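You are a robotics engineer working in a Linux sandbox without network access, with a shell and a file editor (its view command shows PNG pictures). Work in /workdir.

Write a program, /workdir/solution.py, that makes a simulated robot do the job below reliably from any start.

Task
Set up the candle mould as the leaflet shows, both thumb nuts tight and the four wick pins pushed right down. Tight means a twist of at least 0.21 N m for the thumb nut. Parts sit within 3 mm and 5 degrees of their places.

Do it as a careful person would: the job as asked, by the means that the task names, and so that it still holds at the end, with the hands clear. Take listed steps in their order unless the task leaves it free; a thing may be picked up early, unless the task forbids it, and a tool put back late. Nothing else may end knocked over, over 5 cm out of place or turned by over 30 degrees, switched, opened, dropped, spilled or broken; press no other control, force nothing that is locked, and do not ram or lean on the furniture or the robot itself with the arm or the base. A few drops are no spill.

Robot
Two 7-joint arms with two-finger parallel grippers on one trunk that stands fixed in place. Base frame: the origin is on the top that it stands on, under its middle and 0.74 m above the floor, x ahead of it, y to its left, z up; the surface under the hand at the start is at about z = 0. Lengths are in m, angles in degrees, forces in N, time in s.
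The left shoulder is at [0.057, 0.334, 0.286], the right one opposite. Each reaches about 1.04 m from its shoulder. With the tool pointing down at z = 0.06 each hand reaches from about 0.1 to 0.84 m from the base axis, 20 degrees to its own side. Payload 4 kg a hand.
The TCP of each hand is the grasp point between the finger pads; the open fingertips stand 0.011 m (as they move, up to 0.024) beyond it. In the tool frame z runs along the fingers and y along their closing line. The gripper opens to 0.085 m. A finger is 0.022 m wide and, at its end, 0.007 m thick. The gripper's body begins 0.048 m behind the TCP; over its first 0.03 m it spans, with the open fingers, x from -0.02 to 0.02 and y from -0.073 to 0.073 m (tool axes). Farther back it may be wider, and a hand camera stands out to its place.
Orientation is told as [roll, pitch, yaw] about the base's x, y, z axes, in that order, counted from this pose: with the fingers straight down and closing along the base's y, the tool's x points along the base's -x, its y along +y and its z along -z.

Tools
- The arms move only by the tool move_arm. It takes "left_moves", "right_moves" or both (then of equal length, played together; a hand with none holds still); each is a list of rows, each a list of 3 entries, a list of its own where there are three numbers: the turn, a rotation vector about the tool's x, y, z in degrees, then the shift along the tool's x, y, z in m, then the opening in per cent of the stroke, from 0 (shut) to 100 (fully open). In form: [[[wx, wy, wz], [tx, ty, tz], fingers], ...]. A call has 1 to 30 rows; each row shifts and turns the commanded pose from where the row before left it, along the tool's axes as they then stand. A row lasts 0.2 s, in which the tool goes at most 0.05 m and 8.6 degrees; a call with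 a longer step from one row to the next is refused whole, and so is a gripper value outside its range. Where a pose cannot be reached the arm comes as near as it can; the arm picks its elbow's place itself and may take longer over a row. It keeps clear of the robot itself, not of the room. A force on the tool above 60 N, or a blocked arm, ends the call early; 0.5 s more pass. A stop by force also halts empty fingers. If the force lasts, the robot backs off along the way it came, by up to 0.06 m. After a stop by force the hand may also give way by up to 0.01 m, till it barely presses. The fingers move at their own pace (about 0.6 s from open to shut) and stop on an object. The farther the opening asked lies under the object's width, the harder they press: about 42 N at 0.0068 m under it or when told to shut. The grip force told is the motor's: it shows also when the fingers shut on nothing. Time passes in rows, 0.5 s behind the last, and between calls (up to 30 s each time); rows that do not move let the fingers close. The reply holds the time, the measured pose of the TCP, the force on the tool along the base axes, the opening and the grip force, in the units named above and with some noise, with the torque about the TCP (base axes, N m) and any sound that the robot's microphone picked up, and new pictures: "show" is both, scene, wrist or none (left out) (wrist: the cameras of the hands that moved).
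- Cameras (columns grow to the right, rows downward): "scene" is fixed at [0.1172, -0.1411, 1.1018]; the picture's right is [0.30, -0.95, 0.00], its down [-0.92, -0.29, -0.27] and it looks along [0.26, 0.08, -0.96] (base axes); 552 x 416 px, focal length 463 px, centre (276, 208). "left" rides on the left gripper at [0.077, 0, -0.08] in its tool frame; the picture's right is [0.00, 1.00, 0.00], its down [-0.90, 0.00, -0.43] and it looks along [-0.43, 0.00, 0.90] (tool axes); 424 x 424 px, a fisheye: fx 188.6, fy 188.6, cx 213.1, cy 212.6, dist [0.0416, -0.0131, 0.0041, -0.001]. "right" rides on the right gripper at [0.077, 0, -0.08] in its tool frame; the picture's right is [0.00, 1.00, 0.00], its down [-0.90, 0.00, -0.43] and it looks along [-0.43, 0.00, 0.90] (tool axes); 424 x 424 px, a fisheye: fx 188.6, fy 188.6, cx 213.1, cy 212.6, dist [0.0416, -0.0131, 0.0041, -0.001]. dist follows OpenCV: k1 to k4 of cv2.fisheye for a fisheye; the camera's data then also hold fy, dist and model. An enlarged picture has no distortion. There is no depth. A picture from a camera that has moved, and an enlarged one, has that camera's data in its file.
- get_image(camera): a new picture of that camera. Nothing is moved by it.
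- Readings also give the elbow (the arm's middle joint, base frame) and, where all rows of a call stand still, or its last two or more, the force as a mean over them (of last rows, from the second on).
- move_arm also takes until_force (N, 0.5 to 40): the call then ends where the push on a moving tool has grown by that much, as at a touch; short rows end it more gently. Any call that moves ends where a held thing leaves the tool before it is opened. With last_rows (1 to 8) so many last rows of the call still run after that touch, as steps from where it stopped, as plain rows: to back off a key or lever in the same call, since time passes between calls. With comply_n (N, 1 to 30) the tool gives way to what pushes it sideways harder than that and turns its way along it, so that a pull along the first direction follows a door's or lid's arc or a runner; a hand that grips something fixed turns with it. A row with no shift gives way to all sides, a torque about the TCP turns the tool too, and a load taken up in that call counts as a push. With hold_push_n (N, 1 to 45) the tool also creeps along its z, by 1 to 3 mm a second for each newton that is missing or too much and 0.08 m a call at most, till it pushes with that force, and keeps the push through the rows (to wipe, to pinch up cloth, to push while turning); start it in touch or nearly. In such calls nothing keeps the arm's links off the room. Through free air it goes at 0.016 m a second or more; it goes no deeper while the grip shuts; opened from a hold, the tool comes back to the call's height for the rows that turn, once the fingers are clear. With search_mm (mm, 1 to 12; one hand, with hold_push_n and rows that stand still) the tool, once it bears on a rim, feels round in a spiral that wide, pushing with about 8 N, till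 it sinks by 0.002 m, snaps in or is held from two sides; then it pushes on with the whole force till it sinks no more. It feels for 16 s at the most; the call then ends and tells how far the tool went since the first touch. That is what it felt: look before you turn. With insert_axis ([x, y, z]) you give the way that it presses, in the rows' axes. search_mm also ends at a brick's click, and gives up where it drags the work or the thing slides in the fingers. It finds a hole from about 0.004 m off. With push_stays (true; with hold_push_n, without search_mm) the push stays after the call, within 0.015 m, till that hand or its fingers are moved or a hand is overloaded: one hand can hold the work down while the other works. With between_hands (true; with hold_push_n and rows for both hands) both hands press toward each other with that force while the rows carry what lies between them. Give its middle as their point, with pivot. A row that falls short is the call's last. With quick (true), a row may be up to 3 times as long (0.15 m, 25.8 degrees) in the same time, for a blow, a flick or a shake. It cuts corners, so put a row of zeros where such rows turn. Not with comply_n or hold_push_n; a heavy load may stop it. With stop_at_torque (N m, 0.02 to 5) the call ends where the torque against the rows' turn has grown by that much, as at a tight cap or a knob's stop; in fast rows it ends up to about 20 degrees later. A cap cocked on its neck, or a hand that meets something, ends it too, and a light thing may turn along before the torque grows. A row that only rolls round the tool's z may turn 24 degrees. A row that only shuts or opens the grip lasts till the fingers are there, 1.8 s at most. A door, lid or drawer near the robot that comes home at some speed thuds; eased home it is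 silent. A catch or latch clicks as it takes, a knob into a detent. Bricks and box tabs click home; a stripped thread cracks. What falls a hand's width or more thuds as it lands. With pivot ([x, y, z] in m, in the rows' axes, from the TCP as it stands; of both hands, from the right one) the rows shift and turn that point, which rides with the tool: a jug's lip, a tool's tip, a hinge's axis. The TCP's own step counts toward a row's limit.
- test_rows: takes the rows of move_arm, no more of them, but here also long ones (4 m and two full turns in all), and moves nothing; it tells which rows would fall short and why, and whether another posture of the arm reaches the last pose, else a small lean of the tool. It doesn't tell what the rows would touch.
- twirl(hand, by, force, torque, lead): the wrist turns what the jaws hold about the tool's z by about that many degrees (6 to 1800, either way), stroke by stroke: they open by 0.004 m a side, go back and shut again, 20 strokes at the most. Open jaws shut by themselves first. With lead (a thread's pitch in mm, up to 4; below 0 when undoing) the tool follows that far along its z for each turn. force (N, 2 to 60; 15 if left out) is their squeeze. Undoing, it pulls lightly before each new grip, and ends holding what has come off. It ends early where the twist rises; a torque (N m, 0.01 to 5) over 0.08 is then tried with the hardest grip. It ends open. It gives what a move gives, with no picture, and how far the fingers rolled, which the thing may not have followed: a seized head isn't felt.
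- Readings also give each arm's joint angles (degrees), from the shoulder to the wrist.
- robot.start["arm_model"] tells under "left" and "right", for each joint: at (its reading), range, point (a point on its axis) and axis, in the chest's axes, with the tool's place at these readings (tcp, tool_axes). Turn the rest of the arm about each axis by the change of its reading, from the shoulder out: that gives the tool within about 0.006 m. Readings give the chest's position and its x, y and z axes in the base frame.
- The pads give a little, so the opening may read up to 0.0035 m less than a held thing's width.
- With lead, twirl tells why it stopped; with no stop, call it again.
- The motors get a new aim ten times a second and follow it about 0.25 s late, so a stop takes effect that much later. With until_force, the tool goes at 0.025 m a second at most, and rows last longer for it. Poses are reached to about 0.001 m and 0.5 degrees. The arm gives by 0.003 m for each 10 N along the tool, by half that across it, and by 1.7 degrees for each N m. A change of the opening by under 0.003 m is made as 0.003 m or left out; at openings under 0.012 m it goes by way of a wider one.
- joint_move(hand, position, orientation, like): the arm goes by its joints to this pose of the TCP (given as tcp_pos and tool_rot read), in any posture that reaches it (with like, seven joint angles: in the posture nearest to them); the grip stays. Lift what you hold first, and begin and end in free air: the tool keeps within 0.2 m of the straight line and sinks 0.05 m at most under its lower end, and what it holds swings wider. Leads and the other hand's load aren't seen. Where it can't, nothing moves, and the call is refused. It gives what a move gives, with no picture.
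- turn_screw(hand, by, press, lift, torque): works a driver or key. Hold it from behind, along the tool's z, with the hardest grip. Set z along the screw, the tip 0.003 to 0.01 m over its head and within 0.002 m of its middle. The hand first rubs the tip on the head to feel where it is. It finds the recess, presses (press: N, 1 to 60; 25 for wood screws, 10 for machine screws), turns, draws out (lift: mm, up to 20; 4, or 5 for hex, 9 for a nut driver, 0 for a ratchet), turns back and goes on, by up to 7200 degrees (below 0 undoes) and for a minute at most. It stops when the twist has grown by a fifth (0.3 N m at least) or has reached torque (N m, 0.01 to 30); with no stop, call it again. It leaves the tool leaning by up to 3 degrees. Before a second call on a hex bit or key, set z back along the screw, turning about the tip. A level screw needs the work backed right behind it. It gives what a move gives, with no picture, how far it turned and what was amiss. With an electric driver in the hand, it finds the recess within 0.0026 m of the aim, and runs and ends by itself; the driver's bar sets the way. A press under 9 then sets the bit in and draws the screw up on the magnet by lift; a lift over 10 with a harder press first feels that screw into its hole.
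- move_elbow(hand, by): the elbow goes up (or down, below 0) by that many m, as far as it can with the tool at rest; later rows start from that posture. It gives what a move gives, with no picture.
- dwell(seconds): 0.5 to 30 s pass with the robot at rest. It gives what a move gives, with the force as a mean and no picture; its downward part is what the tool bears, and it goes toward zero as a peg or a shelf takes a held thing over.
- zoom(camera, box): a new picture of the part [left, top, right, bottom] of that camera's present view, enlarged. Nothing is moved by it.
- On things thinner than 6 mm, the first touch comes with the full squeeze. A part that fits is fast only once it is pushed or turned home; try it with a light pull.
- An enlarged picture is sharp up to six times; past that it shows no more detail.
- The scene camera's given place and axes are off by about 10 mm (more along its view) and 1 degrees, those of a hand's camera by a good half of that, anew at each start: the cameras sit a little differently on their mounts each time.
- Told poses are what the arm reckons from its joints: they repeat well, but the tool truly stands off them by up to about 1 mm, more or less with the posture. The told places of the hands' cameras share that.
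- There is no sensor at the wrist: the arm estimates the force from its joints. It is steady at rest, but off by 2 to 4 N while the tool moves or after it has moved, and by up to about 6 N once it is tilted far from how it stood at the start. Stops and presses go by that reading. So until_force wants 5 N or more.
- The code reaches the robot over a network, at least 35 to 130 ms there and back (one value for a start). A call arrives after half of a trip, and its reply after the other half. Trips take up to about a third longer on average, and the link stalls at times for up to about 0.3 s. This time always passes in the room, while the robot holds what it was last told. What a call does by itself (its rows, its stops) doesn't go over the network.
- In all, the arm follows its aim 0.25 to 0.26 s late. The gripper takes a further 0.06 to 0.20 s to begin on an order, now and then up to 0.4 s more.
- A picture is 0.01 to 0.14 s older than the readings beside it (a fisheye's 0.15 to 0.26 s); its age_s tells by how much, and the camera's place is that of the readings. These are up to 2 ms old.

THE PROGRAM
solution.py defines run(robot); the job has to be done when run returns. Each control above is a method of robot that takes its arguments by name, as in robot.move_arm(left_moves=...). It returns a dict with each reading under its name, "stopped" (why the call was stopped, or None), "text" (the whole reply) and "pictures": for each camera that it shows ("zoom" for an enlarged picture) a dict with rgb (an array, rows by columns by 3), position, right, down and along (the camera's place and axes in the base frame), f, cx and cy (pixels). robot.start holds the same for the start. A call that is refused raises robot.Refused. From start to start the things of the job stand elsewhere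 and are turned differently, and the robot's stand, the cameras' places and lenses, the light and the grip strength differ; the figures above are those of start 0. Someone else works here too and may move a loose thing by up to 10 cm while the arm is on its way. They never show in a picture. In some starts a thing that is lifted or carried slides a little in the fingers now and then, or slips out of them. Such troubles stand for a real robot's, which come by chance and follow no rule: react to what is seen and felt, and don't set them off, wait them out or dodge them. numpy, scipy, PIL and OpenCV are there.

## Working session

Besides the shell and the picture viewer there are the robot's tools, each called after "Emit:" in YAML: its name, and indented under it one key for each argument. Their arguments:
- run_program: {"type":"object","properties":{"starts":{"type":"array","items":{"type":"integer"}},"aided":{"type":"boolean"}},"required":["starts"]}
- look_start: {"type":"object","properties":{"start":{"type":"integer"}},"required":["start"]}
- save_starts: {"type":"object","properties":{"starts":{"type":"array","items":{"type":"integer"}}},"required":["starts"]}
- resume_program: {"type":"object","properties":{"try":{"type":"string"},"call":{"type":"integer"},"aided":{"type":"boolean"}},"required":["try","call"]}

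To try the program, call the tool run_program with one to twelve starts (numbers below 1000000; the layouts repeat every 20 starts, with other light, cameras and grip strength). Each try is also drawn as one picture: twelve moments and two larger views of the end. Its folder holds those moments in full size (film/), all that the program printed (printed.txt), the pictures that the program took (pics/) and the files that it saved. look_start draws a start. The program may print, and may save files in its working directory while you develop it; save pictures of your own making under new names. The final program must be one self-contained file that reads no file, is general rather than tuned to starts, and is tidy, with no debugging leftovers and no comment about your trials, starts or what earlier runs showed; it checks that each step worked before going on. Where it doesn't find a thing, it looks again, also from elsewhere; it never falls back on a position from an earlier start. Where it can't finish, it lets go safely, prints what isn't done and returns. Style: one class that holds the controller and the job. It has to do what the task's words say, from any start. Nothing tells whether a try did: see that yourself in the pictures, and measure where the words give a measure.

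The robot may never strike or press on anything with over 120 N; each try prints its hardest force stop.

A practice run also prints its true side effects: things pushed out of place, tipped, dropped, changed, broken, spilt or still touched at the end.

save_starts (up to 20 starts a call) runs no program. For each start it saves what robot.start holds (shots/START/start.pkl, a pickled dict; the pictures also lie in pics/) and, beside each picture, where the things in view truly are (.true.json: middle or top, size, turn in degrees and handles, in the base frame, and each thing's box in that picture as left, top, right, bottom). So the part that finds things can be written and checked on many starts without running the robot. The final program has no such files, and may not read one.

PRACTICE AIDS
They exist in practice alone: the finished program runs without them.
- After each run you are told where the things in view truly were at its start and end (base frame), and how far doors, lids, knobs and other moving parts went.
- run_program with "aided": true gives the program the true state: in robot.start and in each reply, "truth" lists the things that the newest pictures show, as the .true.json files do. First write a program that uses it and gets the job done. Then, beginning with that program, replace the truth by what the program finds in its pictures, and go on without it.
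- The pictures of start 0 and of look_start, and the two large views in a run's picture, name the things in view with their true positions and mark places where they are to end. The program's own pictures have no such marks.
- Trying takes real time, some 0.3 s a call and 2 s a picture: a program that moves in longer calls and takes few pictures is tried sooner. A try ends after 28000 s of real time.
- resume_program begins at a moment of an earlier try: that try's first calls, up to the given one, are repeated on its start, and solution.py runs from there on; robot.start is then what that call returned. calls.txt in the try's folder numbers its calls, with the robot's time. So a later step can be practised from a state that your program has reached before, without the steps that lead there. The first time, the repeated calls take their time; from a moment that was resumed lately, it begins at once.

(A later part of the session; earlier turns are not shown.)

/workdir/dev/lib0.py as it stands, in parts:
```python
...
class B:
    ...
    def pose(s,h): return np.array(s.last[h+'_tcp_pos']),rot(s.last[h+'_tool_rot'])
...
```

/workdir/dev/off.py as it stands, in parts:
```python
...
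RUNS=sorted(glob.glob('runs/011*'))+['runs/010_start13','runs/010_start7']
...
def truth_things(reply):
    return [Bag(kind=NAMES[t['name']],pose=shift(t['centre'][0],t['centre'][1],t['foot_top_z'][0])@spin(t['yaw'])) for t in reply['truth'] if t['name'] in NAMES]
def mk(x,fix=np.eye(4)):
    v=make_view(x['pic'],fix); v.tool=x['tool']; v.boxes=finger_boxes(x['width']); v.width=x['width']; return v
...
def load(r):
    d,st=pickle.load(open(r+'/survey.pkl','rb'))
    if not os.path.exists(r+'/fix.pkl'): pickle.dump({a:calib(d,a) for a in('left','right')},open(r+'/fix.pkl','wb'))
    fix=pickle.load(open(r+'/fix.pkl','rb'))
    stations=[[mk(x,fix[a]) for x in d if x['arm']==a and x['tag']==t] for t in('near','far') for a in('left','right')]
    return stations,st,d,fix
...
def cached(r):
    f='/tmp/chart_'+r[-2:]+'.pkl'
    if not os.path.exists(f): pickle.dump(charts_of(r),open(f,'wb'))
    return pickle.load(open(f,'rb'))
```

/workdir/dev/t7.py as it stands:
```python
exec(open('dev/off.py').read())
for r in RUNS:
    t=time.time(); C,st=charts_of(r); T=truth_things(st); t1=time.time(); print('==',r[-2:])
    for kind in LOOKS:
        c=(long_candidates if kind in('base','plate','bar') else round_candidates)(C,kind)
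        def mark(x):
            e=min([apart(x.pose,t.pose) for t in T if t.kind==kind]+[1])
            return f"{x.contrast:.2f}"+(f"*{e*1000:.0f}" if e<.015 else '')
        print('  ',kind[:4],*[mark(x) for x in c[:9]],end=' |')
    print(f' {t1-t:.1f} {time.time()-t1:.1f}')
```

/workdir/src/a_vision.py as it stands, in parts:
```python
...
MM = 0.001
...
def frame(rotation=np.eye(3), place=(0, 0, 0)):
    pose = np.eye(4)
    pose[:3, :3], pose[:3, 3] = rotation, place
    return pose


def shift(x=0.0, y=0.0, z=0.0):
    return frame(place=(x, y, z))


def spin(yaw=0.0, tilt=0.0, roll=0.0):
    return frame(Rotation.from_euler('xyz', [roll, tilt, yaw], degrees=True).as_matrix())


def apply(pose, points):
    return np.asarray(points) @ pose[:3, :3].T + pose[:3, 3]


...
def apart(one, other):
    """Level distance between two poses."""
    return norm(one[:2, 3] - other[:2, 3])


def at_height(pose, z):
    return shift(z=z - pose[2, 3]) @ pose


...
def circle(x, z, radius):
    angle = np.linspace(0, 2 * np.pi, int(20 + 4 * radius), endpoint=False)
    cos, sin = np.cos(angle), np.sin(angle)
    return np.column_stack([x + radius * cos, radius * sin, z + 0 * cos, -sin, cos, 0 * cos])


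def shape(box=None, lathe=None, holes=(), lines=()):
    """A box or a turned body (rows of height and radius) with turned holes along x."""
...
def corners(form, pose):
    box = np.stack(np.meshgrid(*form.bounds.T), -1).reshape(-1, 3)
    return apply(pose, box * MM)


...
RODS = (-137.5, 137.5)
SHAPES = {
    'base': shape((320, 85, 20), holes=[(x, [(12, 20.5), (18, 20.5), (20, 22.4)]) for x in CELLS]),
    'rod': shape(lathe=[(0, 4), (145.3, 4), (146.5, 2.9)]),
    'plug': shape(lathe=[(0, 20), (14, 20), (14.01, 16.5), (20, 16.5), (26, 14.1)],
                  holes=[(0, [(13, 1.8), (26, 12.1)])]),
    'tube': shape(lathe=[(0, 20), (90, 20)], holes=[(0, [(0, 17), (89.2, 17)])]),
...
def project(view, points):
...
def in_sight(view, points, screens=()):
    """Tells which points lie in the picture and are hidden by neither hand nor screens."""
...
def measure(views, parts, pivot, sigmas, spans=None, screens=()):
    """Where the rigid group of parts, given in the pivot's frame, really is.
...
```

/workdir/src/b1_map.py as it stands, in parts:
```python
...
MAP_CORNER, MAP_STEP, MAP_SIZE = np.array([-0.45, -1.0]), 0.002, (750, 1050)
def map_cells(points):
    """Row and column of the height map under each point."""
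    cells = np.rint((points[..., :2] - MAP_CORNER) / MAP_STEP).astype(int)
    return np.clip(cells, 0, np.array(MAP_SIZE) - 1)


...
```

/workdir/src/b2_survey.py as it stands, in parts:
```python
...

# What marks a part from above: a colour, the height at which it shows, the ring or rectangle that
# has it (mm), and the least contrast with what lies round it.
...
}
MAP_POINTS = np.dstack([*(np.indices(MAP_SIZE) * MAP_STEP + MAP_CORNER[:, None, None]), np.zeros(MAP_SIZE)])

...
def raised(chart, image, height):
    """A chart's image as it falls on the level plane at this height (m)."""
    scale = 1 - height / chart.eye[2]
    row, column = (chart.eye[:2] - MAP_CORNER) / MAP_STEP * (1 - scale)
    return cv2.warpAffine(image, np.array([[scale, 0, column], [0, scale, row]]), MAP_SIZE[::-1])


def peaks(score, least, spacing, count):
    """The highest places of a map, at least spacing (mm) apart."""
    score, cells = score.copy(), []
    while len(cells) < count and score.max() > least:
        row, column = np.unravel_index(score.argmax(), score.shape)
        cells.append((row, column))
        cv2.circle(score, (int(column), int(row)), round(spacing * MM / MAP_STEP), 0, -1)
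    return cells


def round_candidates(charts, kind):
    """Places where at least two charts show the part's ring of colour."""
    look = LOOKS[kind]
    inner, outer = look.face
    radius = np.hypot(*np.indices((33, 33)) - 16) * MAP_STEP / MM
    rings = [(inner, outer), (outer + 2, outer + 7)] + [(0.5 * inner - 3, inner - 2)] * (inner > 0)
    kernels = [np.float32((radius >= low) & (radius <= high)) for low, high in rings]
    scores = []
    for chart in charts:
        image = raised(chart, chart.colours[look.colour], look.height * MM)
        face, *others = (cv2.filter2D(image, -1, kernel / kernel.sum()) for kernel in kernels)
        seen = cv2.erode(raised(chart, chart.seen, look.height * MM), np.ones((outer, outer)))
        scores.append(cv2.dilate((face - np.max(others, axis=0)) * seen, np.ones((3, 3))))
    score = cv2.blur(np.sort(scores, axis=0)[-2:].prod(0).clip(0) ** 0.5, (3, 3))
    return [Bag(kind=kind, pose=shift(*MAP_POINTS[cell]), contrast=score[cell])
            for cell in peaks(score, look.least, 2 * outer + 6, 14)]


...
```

View /workdir/v/a.png

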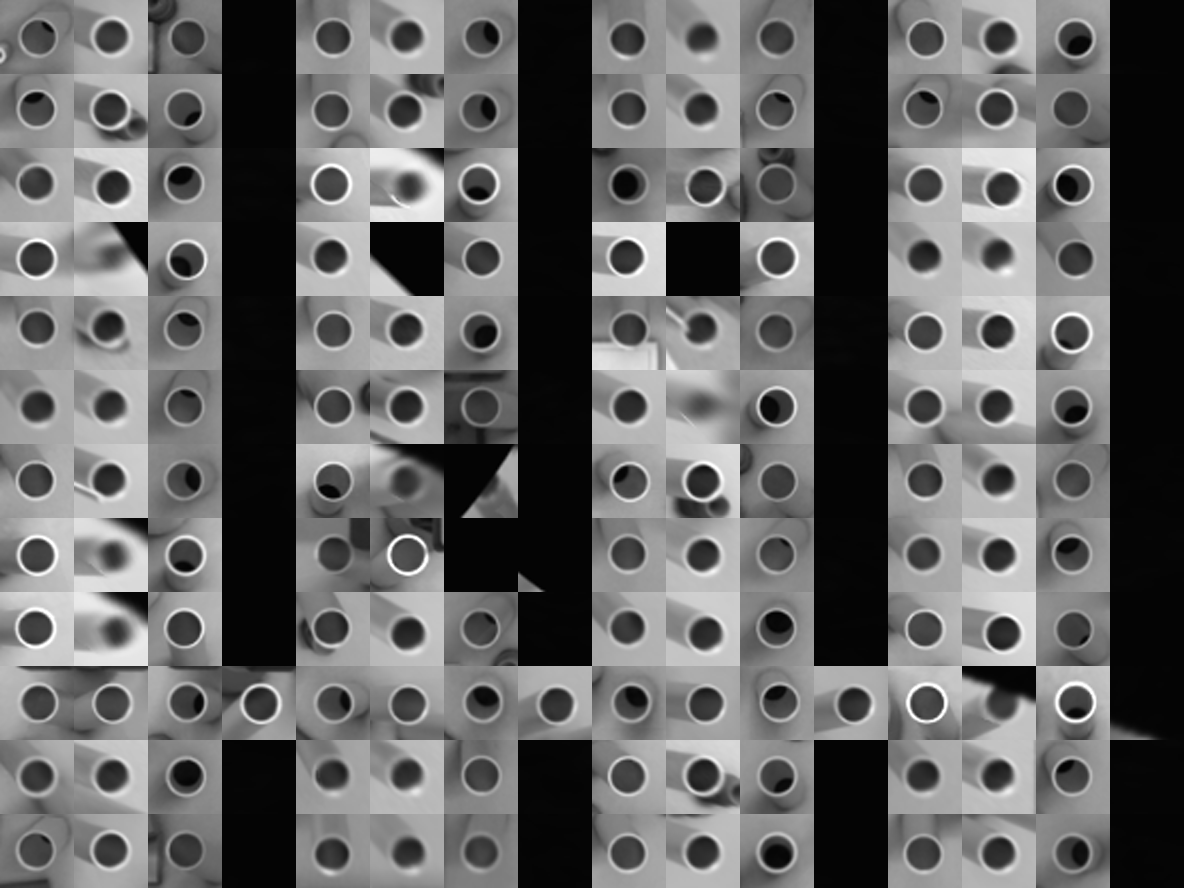

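```bash
cd /workdir && python - <<'E'
s=open('src/b2_survey.py').read()
a=s.index("# What marks a part"); b=s.index("MAP_POINTS =")
s=s[:a]+'''# What marks a part from above: a colour, the height at which it shows, the size of the patch that
# has it (mm; length and width, or inner and outer radius), and the least contrast with its border.
LOOKS = {
    'base': Bag(colour='dark', height=20, face=(320, 85), least=0.2),
    'plate': Bag(colour='blue', height=20, face=(305, 54), least=0.05),
    'bar': Bag(colour='yellow', height=20, face=(305, 20), least=0.05),
    'pin': Bag(colour='dark', height=148, face=(0, 6), least=0.15),
    'tube': Bag(colour='dark', height=90, face=(0, 15), least=0.15),
    'plug': Bag(colour='red', height=18, face=(0, 19), least=0.1),
    'nut': Bag(colour='yellow', height=12, face=(0, 14), least=0.05),
    'spacer': Bag(colour='light', height=20, face=(5, 10), least=0.1),
}
'''+s[b:]
a=s.index("def round_candidates")
s=s[:a]+'''def average(image, mask):
    return cv2.filter2D(image, -1, np.float32(mask / mask.sum()))


def round_candidates(charts, kind):
    """Places where at least two charts show the part's patch of colour."""
    look = LOOKS[kind]
    inner, outer = look.face
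    x, y = (np.indices((27, 27)) - 13) * MAP_STEP / MM
    radius, sector = np.hypot(x, y), np.arctan2(y, x) // (np.pi / 3) % 6
    border = (radius >= outer + 2) & (radius <= outer + 6)
    scores = []
    for chart in charts:
        image = raised(chart, chart.colours[look.colour], look.height * MM)
        rest = np.sort([average(image, border & (sector == k)) for k in range(6)], axis=0)[-3:].mean(0)
        if inner:
            rest = np.maximum(rest, average(image, radius < inner - 1))
        contrast = average(image, (radius >= inner) & (radius <= outer)) - rest
        seen = cv2.erode(raised(chart, chart.seen, look.height * MM), np.ones((outer + 7,) * 2))
        scores.append(cv2.dilate(contrast.clip(0, 5 * look.least) * seen, np.ones((3, 3))))
    score = cv2.blur(np.sort(scores, axis=0)[-2:].prod(0) ** 0.5, (3, 3))
    return [Bag(kind=kind, pose=shift(*MAP_POINTS[cell]), contrast=score[cell])
            for cell in peaks(score, look.least, 2 * outer + 6, 14)]


def long_candidates(charts, kind):
    """Places and turns at which the charts show the part's strip of colour."""
    look = LOOKS[kind]
    seen = [raised(chart, chart.seen, look.height * MM) for chart in charts]
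    images = [raised(chart, chart.colours[look.colour], look.height * MM) for chart in charts]
    image = (np.multiply(images, seen).sum(0) / np.maximum(np.sum(seen, axis=0), 1)).astype(np.float32)
    image = cv2.pyrDown(image.clip(0, 4 * look.least))
    offsets = np.dstack(np.indices((95, 95)) - 47) * 2 * MAP_STEP / MM
    scores = []
    for yaw in range(0, 180, 3):
        local = offsets @ spin(yaw)[:2, :2]
        beyond = (abs(local) - np.array(look.face) / 2).max(2)
        sides = [average(image, (beyond > 0) & (beyond < 14) & (local[..., 1] * side > 0)) for side in (-1, 1)]
        scores.append(average(image, beyond < 0) - np.maximum(*sides))
    score, yaws = np.max(scores, axis=0), 3 * np.argmax(scores, axis=0)
    return [Bag(kind=kind, pose=shift(*MAP_POINTS[::2, ::2][cell]) @ spin(yaws[cell]), contrast=score[cell])
            for cell in peaks(score, look.least, 100, 3)]
'''
open('src/b2_survey.py','w').write(s)
s=open('dev/t7.py').read().replace('charts_of','cached').replace('c[:9]','c[:7]')
open('dev/t7.py','w').write(s)
E
python dev/t7.py
```

```text
== 20
   base 0.54 0.48 0.38 |   plat 0.13*2 |   bar 0.14*2 0.05 |   pin 0.56*1 0.46*1 0.43*3 0.42*1 0.38 0.37 0.35 |   tube 0.75*2 0.75*4 0.75*4 0.75*1 0.28 0.26 0.26 |   plug 0.28*4 0.28*2 0.24*1 0.22*1 |   nut 0.19 0.17 0.15 0.14 0.14 0.13 0.13 |   spac 0.48 0.40*1 | 0.6 25.9
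== 21
   base 0.47 0.40 0.30 |   plat 0.13*1 |   bar 0.13*2 0.05 |   pin 0.49*1 0.44*6 0.44*6 0.42 0.40*1 0.38 0.36 |   tube 0.75*3 0.75*4 0.75*3 0.75*4 0.32 0.32 0.30 |   plug 0.27*3 0.25*4 0.23*4 0.22*2 |   nut 0.18 0.17 0.16 0.14 0.14 0.13 0.09 |   spac 0.36 0.36*2 0.12 | 0.4 22.5
== 24
   base 0.48 0.38 0.33 |   plat 0.11*1 |   bar 0.13*1 0.06 |   pin 0.43*1 0.40*1 0.36*1 0.36 0.34*2 0.34 0.33 |   tube 0.75*0 0.75*2 0.75*3 0.75*4 0.61 0.61 0.56 |   plug 0.29*1 0.27*3 0.27*1 0.23*4 |   nut 0.21 0.19 0.18 0.17 0.15 0.14 0.09 |   spac 0.34*1 0.33 0.17 | 0.3 24.9
== 29
   base 0.52 0.37 0.28 |   plat 0.12*6 |   bar 0.12*4 |   pin 0.60*1 0.53*1 0.53*1 0.50*1 0.33 0.32 0.31 |   tube 0.75*3 0.75*2 0.75*1 0.75*8 0.34 0.34 0.33 |   plug 0.24*3 0.20*2 0.16*2 0.15*1 0.10 |   nut 0.19 0.18 0.11 0.10 0.09 0.08 0.08 |   spac 0.41 0.37*2 0.10 | 0.3 25.2
== 34
   base 0.42 0.39 0.30 |   plat 0.11*2 |   bar 0.13*5 0.06 |   pin 0.53*3 0.50 0.44*3 0.41*6 0.39*2 0.36 0.32 |   tube 0.75*4 0.75*5 0.75*7 0.75*7 0.53 0.52 0.45 |   plug 0.26*1 0.23*2 0.22*2 0.20*6 |   nut 0.20 0.20 0.18 0.18 0.15 0.14 0.09 |   spac 0.35 0.32*6 0.10 | 0.4 27.5
== 35
   base 0.39 0.28 0.28 |   plat 0.11*2 |   bar 0.14*2 0.05 |   pin 0.60*2 0.56*1 0.51*1 0.48*1 0.36 0.35 0.28 |   tube 0.75*4 0.75*3 0.75*4 0.75*4 0.64 0.63 0.57 |   plug 0.24*2 0.21*1 0.21*3 0.19*2 |   nut 0.20 0.19 0.19 0.18 0.14 0.14 0.09 |   spac 0.35*0 0.30 0.12 | 0.4 23.4
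== 36
   base 0.43 0.35 0.27*9 |   plat 0.12*2 |   bar 0.14*6 0.06 |   pin 0.62*1 0.60 0.52*1 0.47*1 0.46*1 0.39 0.39 |   tube 0.75*4 0.75*4 0.75*2 0.60 0.60 0.53 0.29 |   plug 0.26*2 0.24*1 0.23*1 0.14*2 |   nut 0.21 0.21 0.18 0.18 0.16 0.15 0.10 |   spac 0.37*2 0.37 0.12 | 0.3 23.3
== 37
   base 0.46 0.40 0.35*13 |   plat 0.13*1 |   bar 0.15*1 0.06 |   pin 0.51*1 0.41*1 0.39*1 0.39*0 0.37 0.35 0.31 |   tube 0.75*3 0.75*4 0.75*3 0.70*2 0.65 0.64 0.55 |   plug 0.28*2 0.28*0 0.23*5 0.17*7 |   nut 0.21 0.19 0.18 0.18 0.15 0.15 0.10 |   spac 0.39 0.37*1 0.14 | 0.3 20.2
== 38
   base 0.49 0.40 0.35 |   plat 0.11*3 |   bar 0.13*1 0.05 |   pin 0.55*2 0.47*1 0.44*4 0.41*1 0.40 0.38 0.34 |   tube 0.75*1 0.75*4 0.75*2 0.75*2 0.63 0.61 0.57 |   plug 0.25*1 0.23*2 0.23*1 0.12*3 0.10 |   nut 0.21 0.18 0.17 0.17 0.15 0.15 0.09 |   spac 0.37 0.30*1 0.14 | 0.2 19.9
== 39
   base 0.39 0.33 0.32 |   plat 0.14*7 |   bar 0.14*1 0.09 |   pin 0.53*4 0.48*5 0.46*3 0.41 0.40 0.37 0.35 |   tube 0.75*2 0.75*3 0.75*3 0.75*6 0.25 0.20 0.20 |   plug 0.28*1 0.28*4 0.27*1 0.24*4 |   nut 0.19 0.15 0.14 0.14 0.13 0.13 0.08 |   spac 0.44 0.36*1 | 0.3 23.8
== 13
   base 0.49 0.36 0.29 |   plat 0.12*2 |   bar 0.12*1 0.06 |   pin 0.50*1 0.47*3 0.46*1 0.43*2 0.34 0.30 0.30 |   tube 0.75*3 0.75*5 0.75*5 0.75*5 0.59 0.58 0.51 |   plug 0.25*3 0.25*4 0.23*1 0.22*1 |   nut 0.21 0.19 0.18 0.15 0.15 0.14 0.09 |   spac 0.40 0.35*2 0.15 | 0.3 24.5
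== t7
   base 0.51 0.40 0.31 |   plat 0.13*4 |   bar 0.13*2 0.06 |   pin 0.52*1 0.48*2 0.45*3 0.44*1 0.41 0.34 0.32 |   tube 0.75*2 0.75*3 0.75*1 0.74*1 0.36 0.34 0.27 |   plug 0.26*3 0.26*4 0.22*2 0.20*1 |   nut 0.18 0.17 0.16 0.15 0.14 0.09 0.09 |   spac 0.44*2 0.40 0.11 | 0.4 20.4
```

```bash
cd /workdir && python - <<'E'
s=open('src/b2_survey.py').read()
a=s.index("def peaks(")
s=s[:a]+'''def round_candidates(charts, kind):
    """The places that best show the part's patch of colour, in two charts if possible."""
    look = LOOKS[kind]
    inner, outer = look.face
    x, y = (np.indices((23, 23)) - 11) * MAP_STEP / MM
    radius, sector = np.hypot(x, y), np.arctan2(y, x) // (np.pi / 2) % 4
    masks = [(radius >= inner) & (radius <= outer)] + [radius < inner - 1] * (inner > 0)
    masks += [(radius >= outer + 2) & (radius <= outer + 6) & (sector == k) for k in range(4)]
    scores = []
    for chart in charts:
        image = raised(chart, chart.colours[look.colour].clip(-1, 1), look.height * MM)
        face, *rest = (cv2.filter2D(image, -1, np.float32(mask / mask.sum())) for mask in masks)
        contrast = face - (np.max(rest, axis=0) + np.mean(rest, axis=0)) / 2
        seen = cv2.erode(raised(chart, chart.seen, look.height * MM), np.ones((outer + 7,) * 2))
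        scores.append(cv2.dilate(contrast.clip(0) * seen, np.ones((3, 3))))
    second, best = np.sort(scores, axis=0)[-2:]
    score, found = cv2.blur(0.3 * best + 0.7 * second, (3, 3)), []
    while len(found) < 12 and score.max() > look.least:
        cell = np.unravel_index(score.argmax(), MAP_SIZE)
        found.append(Bag(kind=kind, pose=shift(*MAP_POINTS[cell]), contrast=score[cell]))
        cv2.circle(score, (int(cell[1]), int(cell[0])), outer + 3, 0, -1)
    return found


def long_candidates(charts, kind):
    """The places and turns that best show the part's strip of colour."""
    look, step, side = LOOKS[kind], 4 * MM, 520
    seen = [raised(chart, chart.seen, look.height * MM) for chart in charts]
    images = [raised(chart, chart.colours[look.colour], look.height * MM) for chart in charts]
    image = (np.multiply(images, seen).sum(0) + 1e-3) / (np.sum(seen, axis=0) + 1e-3)
    image = cv2.blur(image.clip(0, 4 * look.least).astype(np.float32), (3, 3))
    length, width = (int(size * MM / step) // 2 for size in look.face)
    found = []
    for yaw in range(0, 180, 2):
        grid = shift(x=0.3) @ spin(yaw) @ shift(-side * step / 2, -side * step / 2)
        to_map = np.column_stack([grid[:2, :2] * step, grid[:2, 3] - MAP_CORNER]) / MAP_STEP
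        turned = cv2.warpAffine(image, to_map[::-1], (side, side), flags=cv2.INTER_LINEAR | cv2.WARP_INVERSE_MAP,
                                borderValue=4 * look.least)
        flank, end = cv2.blur(turned, (2 * length + 1, 3)), cv2.blur(turned, (3, 2 * width + 1))
        score = (cv2.blur(turned, (2 * length + 1, 2 * width + 1))
                 - 0.8 * np.maximum(np.roll(flank, width + 2, 0), np.roll(flank, -width - 2, 0))
                 - 0.2 * np.maximum(np.roll(end, length + 2, 1), np.roll(end, -length - 2, 1)))
        y, x = np.unravel_index(score.argmax(), score.shape)
        found.append(Bag(kind=kind, pose=grid @ shift(x * step, y * step), contrast=score[y, x]))
    found.sort(key=lambda thing: -thing.contrast)
    return [thing for k, thing in enumerate(found) if thing.contrast > look.least
            and all(apart(thing.pose, other.pose) > 0.08 for other in found[:k])][:4]
'''
open('src/b2_survey.py','w').write(s)
E
python dev/t7.py
```

```text
== 20
   base 0.55 0.52 0.28 0.27 |   plat 0.14 0.13 0.12 0.12*6 |   bar 0.12*1 0.06 0.05 |   pin 0.50*1 0.40*1 0.39*0 0.37*1 0.36 0.35 0.29 |   tube 1.04*2 0.95*0 0.85*1 0.82*2 0.28 0.27 0.27 |   plug 0.27*2 0.26*4 0.21*2 0.21*1 |   nut 0.18 0.17 0.15 0.15 0.14 0.13 0.13 |   spac 0.56 0.47*1 0.14 0.13 0.13 0.12 0.12 | 0.4 8.4
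== 21
   base 0.53 0.52 0.35 0.33 |   plat 0.14 0.13 0.11*3 0.09 |   bar 0.12*4 0.07 |   pin 0.45*1 0.39 0.38*1 0.38 0.37*3 0.37*1 0.37 |   tube 0.95*2 0.94*1 0.92*1 0.89*1 0.29 0.28 0.27 |   plug 0.25*3 0.23*4 0.20*2 0.20*4 |   nut 0.18 0.18 0.16 0.14 0.14 0.13 0.13 |   spac 0.43*2 0.42 0.19 0.18 0.17 0.15 0.14 | 0.4 7.8
== 24
   base 0.56 0.55 0.49 0.36 |   plat 0.14 0.13 0.12 0.11*1 |   bar 0.14*1 0.07 0.07 0.05 |   pin 0.45*3 0.40*3 0.39 0.36*2 0.36*1 0.35 0.35 |   tube 1.08*1 1.05*1 1.03*1 0.89*0 0.49 0.48 0.45 |   plug 0.28*1 0.26*4 0.25*1 0.23*4 |   nut 0.21 0.19 0.18 0.18 0.15 0.14 0.11 |   spac 0.44 0.35*1 0.19 0.19 0.18 0.15 0.14 | 0.3 8.3
== 29
   base 0.55 0.55 0.49 0.44 |   plat 0.13 0.11 0.11*7 0.08 |   bar 0.13*3 0.06 |   pin 0.61*1 0.50*1 0.45*1 0.45*1 0.37 0.35 0.34 |   tube 1.18*1 1.10*1 1.03*1 0.92*5 0.34 0.34 0.34 |   plug 0.23*3 0.18*2 0.16*3 0.14*4 |   nut 0.19 0.18 0.12 0.11 0.11 0.11 0.11 |   spac 0.50 0.45*2 0.15 0.14 0.14 0.13 0.12 | 0.4 9.2
== 34
   base 0.61 0.58 0.53 0.41 |   plat 0.14 0.14 0.11*4 0.09 |   bar 0.12*5 0.06 0.06 0.05 |   pin 0.48*2 0.40*1 0.38*2 0.36*2 0.33 0.33 0.33 |   tube 1.18*2 1.02*2 0.94*5 0.91*5 0.44 0.43 0.39 |   plug 0.25*1 0.22*2 0.21*2 0.19*8 |   nut 0.20 0.20 0.18 0.18 0.15 0.14 0.14 |   spac 0.41 0.32*6 0.13 0.13 0.13 0.13 0.11 | 0.3 7.1
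== 35
   base 0.51 0.51 0.43 0.39 |   plat 0.13 0.13 0.11 0.11*2 |   bar 0.12*2 0.05 |   pin 0.51*1 0.49*5 0.48*1 0.44*2 0.37 0.33 0.30 |   tube 1.14*0 1.12*1 0.98*2 0.98*0 0.54 0.52 0.47 |   plug 0.22*3 0.22*1 0.19*2 0.19*3 |   nut 0.20 0.19 0.19 0.18 0.15 0.14 0.13 |   spac 0.39 0.35*0 0.16 0.14 0.12 0.12 0.12 | 0.3 8.0
== 36
   base 0.58 0.50 0.46 0.36 |   plat 0.14 0.14 0.10*2 0.10 |   bar 0.14*1 0.06 0.05 |   pin 0.54*1 0.48*1 0.44*1 0.44*1 0.42 0.38 0.38 |   tube 1.04*1 0.99*1 0.98*1 0.51 0.49 0.44 0.31 |   plug 0.25*2 0.23*1 0.22*3 0.14*8 |   nut 0.21 0.21 0.18 0.18 0.16 0.15 0.14 |   spac 0.44 0.40*2 0.15 0.14 0.14 0.12 0.11 | 0.4 9.8
== 37
   base 0.55 0.52 0.48 0.31 |   plat 0.14 0.14 0.13 0.10*1 |   bar 0.13*1 0.07 0.06 0.06 |   pin 0.53*1 0.43*1 0.40*0 0.39*1 0.38 0.38 0.37 |   tube 1.11*1 1.02*1 0.95*2 0.76*0 0.49 0.47 0.43 |   plug 0.27*2 0.26*2 0.21*5 0.18*7 |   nut 0.22 0.19 0.18 0.18 0.15 0.15 0.11 |   spac 0.43 0.42*1 0.19 0.18 0.15 0.15 0.14 | 0.6 10.0
== 38
   base 0.53 0.52 0.46 0.43 |   plat 0.14 0.13 0.11*1 0.10 |   bar 0.12*1 0.06 0.05 |   pin 0.49*3 0.48*5 0.47*5 0.45*3 0.42 0.37 0.36 |   tube 1.09*1 0.97*1 0.94*2 0.91*1 0.55 0.53 0.48 |   plug 0.25*2 0.21*2 0.20*2 0.14*2 |   nut 0.21 0.18 0.17 0.17 0.15 0.15 0.13 |   spac 0.45 0.33*1 0.17 0.16 0.13 0.12 0.12 | 0.3 8.3
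== 39
   base 0.63 0.57 0.37 0.32 |   plat 0.13 0.11*10 0.08 |   bar 0.13*3 0.06 0.06 |   pin 0.50*4 0.48*5 0.45*3 0.43*13 0.40 0.38*2 0.34 |   tube 1.18*1 1.03*4 1.01*2 0.98*2 0.31 0.27 0.24 |   plug 0.28*1 0.26*4 0.25*5 0.22*4 |   nut 0.18 0.15 0.15 0.14 0.14 0.13 0.08 |   spac 0.53 0.41*1 0.15 0.15 0.13 0.12 0.12 | 0.3 8.0
== 13
   base 0.52 0.42 0.33 0.31 |   plat 0.14 0.13 0.10*1 0.10 |   bar 0.13*1 0.06 0.05 |   pin 0.50*5 0.46*7 0.45*5 0.43*3 0.37 0.36 0.32 |   tube 1.02*1 1.01*2 1.01*2 0.92*2 0.50 0.49 0.43 |   plug 0.24*3 0.24*4 0.23*1 0.22*3 |   nut 0.21 0.19 0.18 0.16 0.15 0.15 0.13 |   spac 0.49 0.43*2 0.17 0.15 0.15 0.14 0.13 | 0.3 12.2
== t7
   base 0.56 0.52 0.41 0.29 |   plat 0.14 0.14 0.12*3 0.09 |   bar 0.13*2 0.06 0.05 |   pin 0.48*3 0.40*1 0.40*1 0.38*3 0.34 0.34 0.34 |   tube 1.08*2 0.94*1 0.89*2 0.85*1 0.32 0.30 0.29 |   plug 0.25*3 0.24*4 0.23*1 0.19*2 |   nut 0.18 0.17 0.16 0.15 0.14 0.14 0.12 |   spac 0.50*2 0.48 0.15 0.13 0.13 0.13 0.13 | 0.6 11.3
```

```bash
cd /workdir && python - <<'E'
s=open('src/b2_survey.py').read()
a=s.index("    image = (np.multiply(images, seen)"); b=s.index("        y, x = np.unravel_index(score.argmax(), score.shape)")
s=s[:a]+'''    count = np.sum(seen, axis=0)
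    image = (np.multiply(images, seen).sum(0) / np.maximum(count, 1)).clip(0, 4 * look.least) * (count > 0)
    image = cv2.blur(np.float32(np.dstack([image, count == 0])), (3, 3))
    length, width = (int(size * MM / step) // 2 for size in look.face)
    found = []
    for yaw in range(0, 180, 2):
        grid = shift(x=0.3) @ spin(yaw) @ shift(-side * step / 2, -side * step / 2)
        to_map = np.column_stack([grid[:2, :2] * step, grid[:2, 3] - MAP_CORNER]) / MAP_STEP
        turned, unseen = cv2.split(cv2.warpAffine(image, to_map[::-1], (side, side), borderValue=(0, 1),
                                                  flags=cv2.INTER_LINEAR | cv2.WARP_INVERSE_MAP))
        flank, end = cv2.blur(turned + unseen, (2 * length + 1, 3)), cv2.blur(turned + unseen, (7, 2 * width + 1))
        border = [np.roll(flank, way * (width + 2), 0) for way in (-1, 1)]
        border += [np.roll(end, way * (length + 4), 1) for way in (-1, 1)]
        score = (cv2.blur(turned, (2 * length + 1, 2 * width + 1))
                 - (np.max(border, axis=0) + np.mean(border, axis=0)) / 2)
'''+s[b:]
open('src/b2_survey.py','w').write(s)
s=open('dev/t7.py').read().replace("for kind in LOOKS:","for kind in ('base','plate','bar'):")
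open('dev/t7b.py','w').write(s)
E
python dev/t7b.py
```

```text
== 20
   base 0.30*1 0.29 0.29 0.20 |   plat 0.13*6 |   bar 0.13*1 | 0.4 4.4
== 21
   base 0.31 0.28*1 0.26 0.24 |   plat 0.12*1 |   bar 0.13*4 | 0.5 5.2
== 24
   base 0.39 0.33 0.33 0.26*2 |   plat 0.12*1 |   bar 0.15*1 0.05 | 0.4 5.3
== 29
   base 0.36*12 0.22 0.20 |   plat 0.11*7 |   bar 0.14*3 | 0.4 5.3
== 34
   base 0.32 0.28*3 0.20 |   plat 0.12*4 |   bar 0.13*4 | 0.3 5.1
== 35
   base 0.25*3 0.24 0.20 0.20 |   plat 0.12*2 |   bar 0.13*2 | 0.3 5.0
== 36
   base 0.39 0.29 0.29 0.27*11 |   plat 0.12*2 |   bar 0.14*1 | 0.3 4.9
== 37
   base 0.36*2 0.32 0.24 |   plat 0.11*1 |   bar 0.14*1 | 0.4 5.2
== 38
   base 0.33 0.22 0.21 |   plat 0.12*1 |   bar 0.13*1 | 0.3 5.4
== 39
   base 0.32 0.32*4 0.30 |   plat 0.12*9 |   bar 0.14*3 0.07 | 0.4 4.1
== 13
   base 0.36 0.33 0.31 0.29 |   plat 0.12*2 |   bar 0.14*1 | 0.3 4.8
== t7
   base 0.31 0.28*2 0.27 |   plat 0.13*3 |   bar 0.14*2 | 0.2 4.6
```

```bash
cd /workdir && cat > dev/t8.py <<'E'
exec(open('dev/off.py').read())
ims=[]
for r in ('runs/011_start38','runs/010_start13'):
    C,st=cached(r)
    seen=[raised(c,c.seen,.02) for c in C]; I=[raised(c,c.colours['dark'],.02) for c in C]
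    im=np.multiply(I,seen).sum(0)/np.maximum(np.sum(seen,0),1)
    im=np.dstack([(np.exp(-im)*150).clip(0,255).astype(np.uint8)]*3)
    for c in long_candidates(C,'base'):
        p=map_cells(corners(SHAPES['base'],c.pose))[:,::-1].astype(np.int32); cv2.polylines(im,[cv2.convexHull(p)],True,(0,0,255))
    ims.append(cv2.resize(im[::-1,::-1],None,fx=.65,fy=.65,interpolation=cv2.INTER_AREA))
cv2.imwrite('v/a.png',np.hstack(ims))
E
python dev/t8.py
```

```text
(no output)
```

View /workdir/v/a.png

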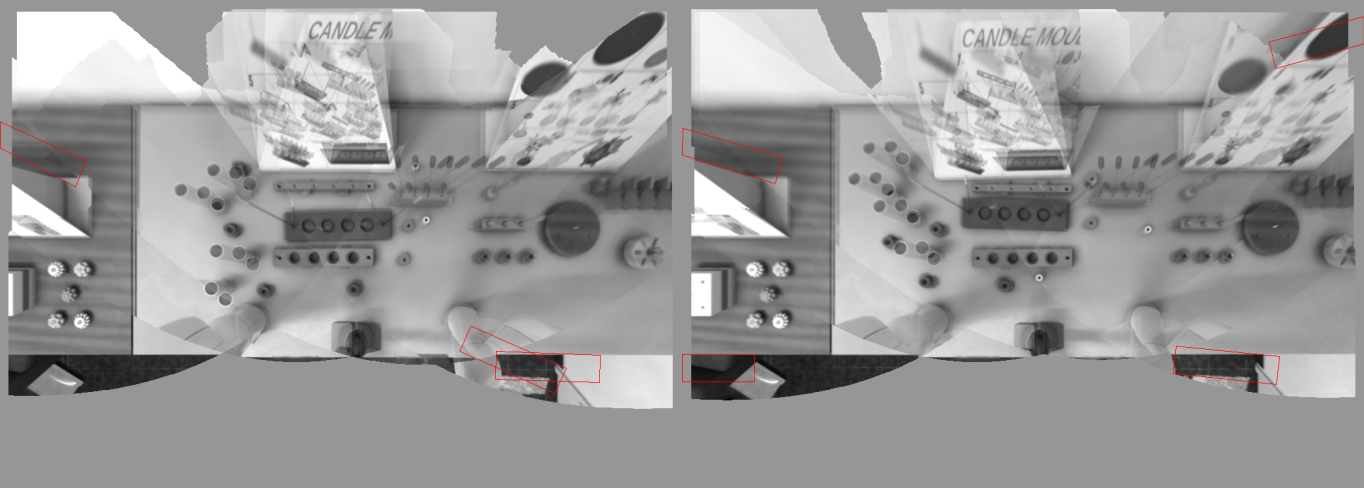

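```bash
cd /workdir && python - <<'E'
s=open('src/b2_survey.py').read()
s=s.replace("""    image = (np.multiply(images, seen).sum(0) / np.maximum(count, 1)).clip(0, 4 * look.least) * (count > 0)
    image = cv2.blur(np.float32(np.dstack([image, count == 0])), (3, 3))
""","""    image = (np.multiply(images, seen).sum(0) / np.maximum(count, 1)).clip(0, 6 * look.least) * (count > 1)
    image = cv2.blur(np.float32(np.dstack([image, count < 2])), (3, 3))
""").replace("look, step, side = LOOKS[kind], 4 * MM, 520","look, step, side = LOOKS[kind], 4 * MM, 480")
s=s.replace("""        y, x = np.unravel_index(score.argmax(), score.shape)
""","""        score[cv2.blur(unseen, (2 * length + 1, 2 * width + 1), borderType=cv2.BORDER_REPLICATE) > 0.1] = 0
        y, x = np.unravel_index(score.argmax(), score.shape)
""")
open('src/b2_survey.py','w').write(s)
E
python dev/t7b.py
```

```text
== 20
   base 0.34*1 |   plat 0.17*6 |   bar 0.16*1 | 0.5 5.5
== 21
   base 0.32*1 0.27 |   plat 0.16*1 |   bar 0.16*4 | 0.5 5.5
== 24
   base 0.37*6 |   plat 0.17*1 |   bar 0.18*1 0.06 | 0.3 4.9
== 29
   base 0.39*12 0.21 |   plat |   bar 0.17*3 | 0.3 4.2
== 34
   base 0.33*3 |   plat 0.18*4 |   bar 0.15*4 | 0.2 4.4
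== 35
   base 0.27*3 0.21 0.21 |   plat 0.17*2 |   bar 0.16*2 | 0.5 4.8
== 36
   base 0.32*8 |   plat 0.17*2 |   bar 0.18*1 0.07 | 0.3 4.4
== 37
   base 0.40*2 |   plat 0.16*1 |   bar 0.17*1 | 0.5 4.5
== 38
   base 0.33*3 |   plat 0.17*1 |   bar 0.16*1 | 0.1 4.7
== 39
   base 0.37*8 0.33 0.27 0.26 |   plat 0.17*9 |   bar 0.17*3 | 0.6 4.6
== 13
   base 0.29*13 |   plat 0.17*2 |   bar 0.17*1 | 0.2 5.1
== t7
   base 0.33*2 |   plat 0.18*3 |   bar 0.17*2 | 0.7 5.4
```

```bash
cd /workdir && sed -i "s/face=(320, 85), least=0.2)/face=(320, 85), least=0.15)/" src/b2_survey.py && cat >> src/b2_survey.py <<'E'


def group(kind):
    """The shapes that make up a thing, in its own frame."""
    rods = [(SHAPES['rod'], shift(x * MM, 0, 0.02)) for x in RODS] * (kind == 'base')
    return [(SHAPES[kind], np.eye(4))] + rods


def bodies(things):
    return [(form, thing.pose @ place) for thing in things for form, place in group(thing.kind)]


def confirm(charts, thing, screens):
    """Fits a candidate's edges in the nearest charts; sets its pose and how well they match."""
    form, look = SHAPES[thing.kind], LOOKS[thing.kind]
    long = form.lathe is None
    if long or thing.kind == 'pin':
        thing.pose = at_height(thing.pose, {'base': 0, 'plate': 7, 'bar': 12, 'pin': 0}[thing.kind] * MM)
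    spots = apply(at_height(thing.pose, look.height * MM), np.outer((0, -0.1, 0.1) if long else (0,), (1, 0, 0)))
    sigmas = {'plate': (8, 8, 6, 8, 2, 3), 'bar': (8, 8, 1, 1, 1, 3), 'base': (8, 8, 1, 0.2, 0.2, 3)}
    fits = []
    for chart in sorted(charts, key=lambda chart: norm(chart.eye - spots[0])):
        tiles = [tile for tile in chart.tiles if in_sight(tile, spots).any()]
        if tiles and len(fits) < 3:
            tiles = tiles if long else [min(tiles, key=lambda tile: abs(project(tile, spots) - len(tile.rgb) / 2).max())]
            fits.append(measure(tiles, group(thing.kind), thing.pose,
                                sigmas.get(thing.kind, (5, 5, 0.3, 0.1, 0.1, 0.01)),
                                (14, 6, 0, 0, 0, 2) if long else (6, 6, 0, 0, 0, 0), screens))
    fits = sorted([found for found in fits if found.count >= 8], key=lambda found: -found.match)[:2]
    thing.match = np.mean([found.match for found in fits]) if fits else 0.0
    thing.fits = fits
    if fits:
        thing.pose = frame(fits[0].pose[:3, :3], np.mean([found.pose[:3, 3] for found in fits], axis=0))
    return thing
E
cat > dev/t9.py <<'E'
exec(open('dev/off.py').read())
for r in RUNS[int(sys.argv[1])::2]:
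    C,st=cached(r); T=truth_things(st); t1=time.time(); out='== '+r[-2:]
    for kind in LOOKS:
        c=[confirm(C,x,()) for x in (long_candidates if kind in('base','plate','bar') else round_candidates)(C,kind)]
        c.sort(key=lambda x:-x.match*x.contrast)
        def mark(x):
            e=min([apart(x.pose,t.pose) for t in T if t.kind==kind]+[1])
            return f"{x.contrast*100:.0f}/{x.match*100:.0f}"+(f"*{e*1000:.0f}" if e<.015 else '')
        out+=' '.join(['',kind[:3]]+[mark(x) for x in c[:{'nut':4,'spacer':3,'base':2,'bar':1,'plate':1,'plug':5}.get(kind,6)]])+' |'
    print(out,f'{time.time()-t1:.0f}s')
E
export OMP_NUM_THREADS=1; (python dev/t9.py 0 > /tmp/o0 & python dev/t9.py 1 > /tmp/o1; wait); cat /tmp/o0 /tmp/o1
```

```text
== 20 bas 32/80*1 15/16 | pla 17/85*1 | bar 16/79*2 | pin 50/69*4 40/74*4 39/57*3 37/52*2 36/0 35/0 | tub 104/86*2 95/90*0 85/76*1 82/72*1 26/31 26/21 | plu 26/75*3 21/79*1 21/77*2 27/57*2 | nut 18/89 17/91 15/73 15/69 | spa 56/82 47/68*0 12/56 | 18s
== 24 bas 35/31*7 16/14 | pla 17/89*1 | bar 18/79*1 | pin 45/74*5 36/68*4 40/55*5 36/50*4 33/33 34/21 | tub 103/87*1 105/81*1 108/78*1 89/88*1 49/27 32/40 | plu 28/83*4 26/83*1 25/80*2 23/67*0 | nut 19/97 18/89 18/63 21/51 | spa 44/83 35/76*3 13/38 | 21s
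== 34 bas 31/80*3 17/14 | pla 18/92*4 | bar 15/85*2 | pin 48/74*4 40/69*2 38/59*1 36/58*1 33/0 33/0 | tub 118/83*1 102/82*3 94/85*3 91/60*4 44/33 39/37 | plu 25/66*1 19/78*3 21/64*4 22/0*2 | nut 18/97 18/85 20/62 20/61 | spa 41/75 32/74*3 13/45 | 21s
== 36 bas 30/86*1 19/10 | pla 17/95*2 | bar 18/85*1 | pin 54/72*4 48/69*4 44/70*6 44/62*4 34/24 36/19 | tub 104/81*1 99/78*1 98/77*1 44/45 51/32 49/24 | plu 22/75*0 14/100*1 23/60*1 25/40*1 | nut 18/95 18/95 21/59 21/58 | spa 44/74 40/82*2 11/53 | 21s
== 38 bas 31/89*2 18/20 | pla 17/96*5 | bar 16/86*1 | pin 48/87*6 47/85*6 45/83*6 49/76*5 32/30 42/0 | tub 109/84*3 94/81*2 97/78*2 91/76*1 53/39 48/34 | plu 25/81*1 20/76*0 14/39*7 21/0*2 | nut 17/100 17/95 21/49 15/58 | spa 45/92 33/0*1 17/0 | 20s
== 13 bas 27/27 19/18 | pla 17/89*1 | bar 17/84*1 | pin 50/68*5 45/75*5 46/70*5 43/64*5 28/26 37/0 | tub 102/88*1 101/86*2 101/76*1 92/73*1 43/42 50/32 | plu 24/75*1 22/77*1 24/69*3 23/0*1 | nut 18/98 15/85 21/55 19/58 | spa 49/91 43/87*1 13/42 | 18s
== 21 bas 29/81*0 26/17 | pla 16/93*2 | bar 16/85*0 | pin 45/72*4 37/79*3 38/67*4 37/67*2 34/28 39/0 | tub 94/86*1 92/88*1 95/78*2 89/81*2 27/36 26/25 | plu 25/86*1 23/83*1 20/83*1 20/80*1 | nut 18/94 18/91 16/60 14/56 | spa 43/71*1 42/69 19/48 | 20s
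== 29 bas 37/86*2 21/14 | pla | bar 17/79*0 | pin 61/83*7 50/70*4 45/61*2 45/53*1 31/67 33/61 | tub 118/85*1 110/82*2 103/79*0 92/72*2 32/42 34/36 | plu 18/81*1 16/78*1 23/50*3 14/85*1 | nut 18/100 19/91 10/59 11/40 | spa 50/100 45/73*2 14/43 | 21s
== 35 bas 26/34*3 19/14 | pla 17/85*2 | bar 16/83*1 | pin 51/81*6 49/75*7 48/72*5 44/78*4 27/53 30/43 | tub 112/82*1 98/79*1 114/64*1 98/71*0 47/34 54/28 | plu 19/83*1 19/64*2 22/0*3 22/0*1 | nut 18/100 19/95 20/67 19/64 | spa 35/47*1 11/35 39/0 | 21s
== 37 bas 37/84*0 | pla 16/97*2 | bar 17/84*1 | pin 53/71*4 39/76*3 43/60*4 40/58*3 37/39 37/31 | tub 111/82*0 102/85*0 95/82*1 76/71*1 47/38 36/42 | plu 26/78*1 27/65*1 21/77*1 18/81*1 | nut 18/97 18/97 19/56 22/45 | spa 43/75 42/76*1 18/37 | 19s
== 39 bas 34/32*3 33/25 | pla 17/90*2 | bar 17/84*1 | pin 40/81*8 43/76*8 50/52*6 48/50*9 45/36*7 34/27 | tub 118/86*2 101/82*2 98/82*1 103/73*2 23/35 27/23 | plu 26/86*2 25/82*2 28/67*1 22/40*4 | nut 18/93 15/89 14/65 15/53 | spa 53/85 41/87*1 15/42 | 20s
== t7 bas 30/80*2 16/15 | pla 18/90*2 | bar 17/79*1 | pin 48/68*6 40/70*6 38/60*4 40/46*4 29/42 34/22 | tub 108/84*2 94/86*1 85/86*1 89/75*2 30/26 26/30 | plu 24/86*3 25/67*3 19/73*3 23/48*4 | nut 18/100 17/95 15/60 14/59 | spa 48/79 50/75*1 13/47 | 21s
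```

```bash
cd /workdir && cat > dev/t10.py <<'E'
exec(open('dev/off.py').read())
ims=[]
for r,p in (('runs/011_start34',(.334,-.266)),('runs/011_start34',(.26,-.246)),('runs/010_start13',(.364,-.16))):
    S,st,d,fix=load(r)
    V=[v for t in S for v in t]+[mk(x,fix[x['arm']]) for x in d if x['tag']=='base']
    P=np.array([[*p,.008]]); V=[v for v in V if in_sight(v,P).all()]
    V.sort(key=lambda v:-v.f/norm(v.pose[:3,3]-P))
    row=[]
    for v in V[:5]:
        u=project(v,P)[0]; s=v.f/norm(v.pose[:3,3]-P)*.05
        im=cv2.getRectSubPix(v.rgb,(int(s),int(s)),tuple(u)); row.append(cv2.resize(((im/255)**.7*255).astype(np.uint8),(200,200),interpolation=cv2.INTER_CUBIC))
    ims.append(np.hstack(row+[row[0]*0]*(5-len(row))))
    for z in(12,16):
        f=measure(V[:6],[(shape(lathe=[(0,15),(.1,15)],holes=[(0,[(0.1,4.2)])]),np.eye(4))],shift(*p,z*MM),(3,3,5,.1,.1,.01),(3,3,0,0,0,0)); print(z,f.pose[:3,3]*1000,f.match)
cv2.imwrite('v/a.png',np.vstack(ims)[:,:,::-1])
E
python dev/t10.py; ls runs/006_start14 runs/006_start14/pics | head -40 | tr '\n' ' '
```

```text
12 [ 332.28 -266.88   11.94] 0.625
16 [ 331.5  -265.94   14.7 ] 0.6
12 [ 258.77 -247.     13.22] 0.4074074074074074
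16 [ 258.19 -245.02   16.25] 0.5517241379310345
12 [ 364.85 -159.11   10.72] 0.5357142857142857
16 [ 363.59 -159.96   16.47] 0.8148148148148148
runs/006_start14: bar0.pkl calleft-1.pkl calleft1.pkl calls.txt calright-1.pkl calright1.pkl film film.png leaf0.pkl leaf1.pkl leaf2.pkl nutA0.pkl nutB0.pkl nutB1.pkl pics pin0.pkl pin1.pkl plate0.pkl plate1.pkl plug0.pkl plug1.pkl plug2.pkl printed.txt rack0.pkl rack1.pkl recess0.pkl rod0.pkl rod1.pkl solution.py tube0.pkl tube1.pkl  runs/006_start14/pics: 000_left.json 000_left.png 000_right.json 000_right.png 000_scene.json 000_scene.png 
```

View /workdir/v/a.png

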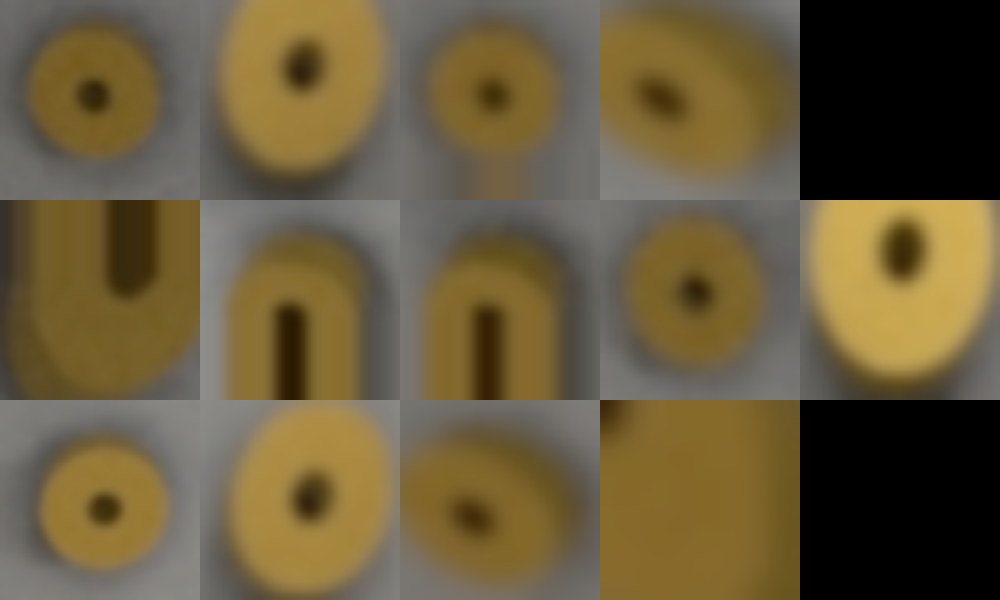

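```bash
cd /workdir && cat > dev/t11.py <<'E'
exec(open('dev/off.py').read())
ims=[]
for n in('nutA0','nutB0','nutB1','rod0','rod1','leaf0'):
    d=pickle.load(open(f'runs/006_start14/{n}.pkl','rb'))
    p=d if isinstance(d,dict) and 'rgb' in d else [x for x in (d.values() if isinstance(d,dict) else d) if isinstance(x,dict) and 'rgb' in x][0]
    print(n,np.array(p['position'])*1000,p['along'],p['f']); ims.append(((p['rgb']/255)**.7*255).astype(np.uint8))
cv2.imwrite('v/a.png',np.vstack([np.hstack(ims[:3]),np.hstack(ims[3:])])[:,:,::-1])
E
python dev/t11.py
```

```text
nutA0 [ 333.5 -229.9  253.5] [ 0.13 -0.23 -0.96] 996.3
nutB0 [ 254.9 -207.3  254. ] [ 0.   -0.27 -0.96] 996.3
nutB1 [ 329.7 -187.8  151.5] [-0.56 -0.32 -0.76] 647.1
rod0 [ 295.  -171.   276.9] [ 0.7  -0.13 -0.7 ] 1507.3
rod1 [402.5 -65.2 239.5] [-0.16 -0.9  -0.41] 1514.4
leaf0 [331.  -51.2 425.5] [ 0.58 -0.   -0.82] 232.5
```

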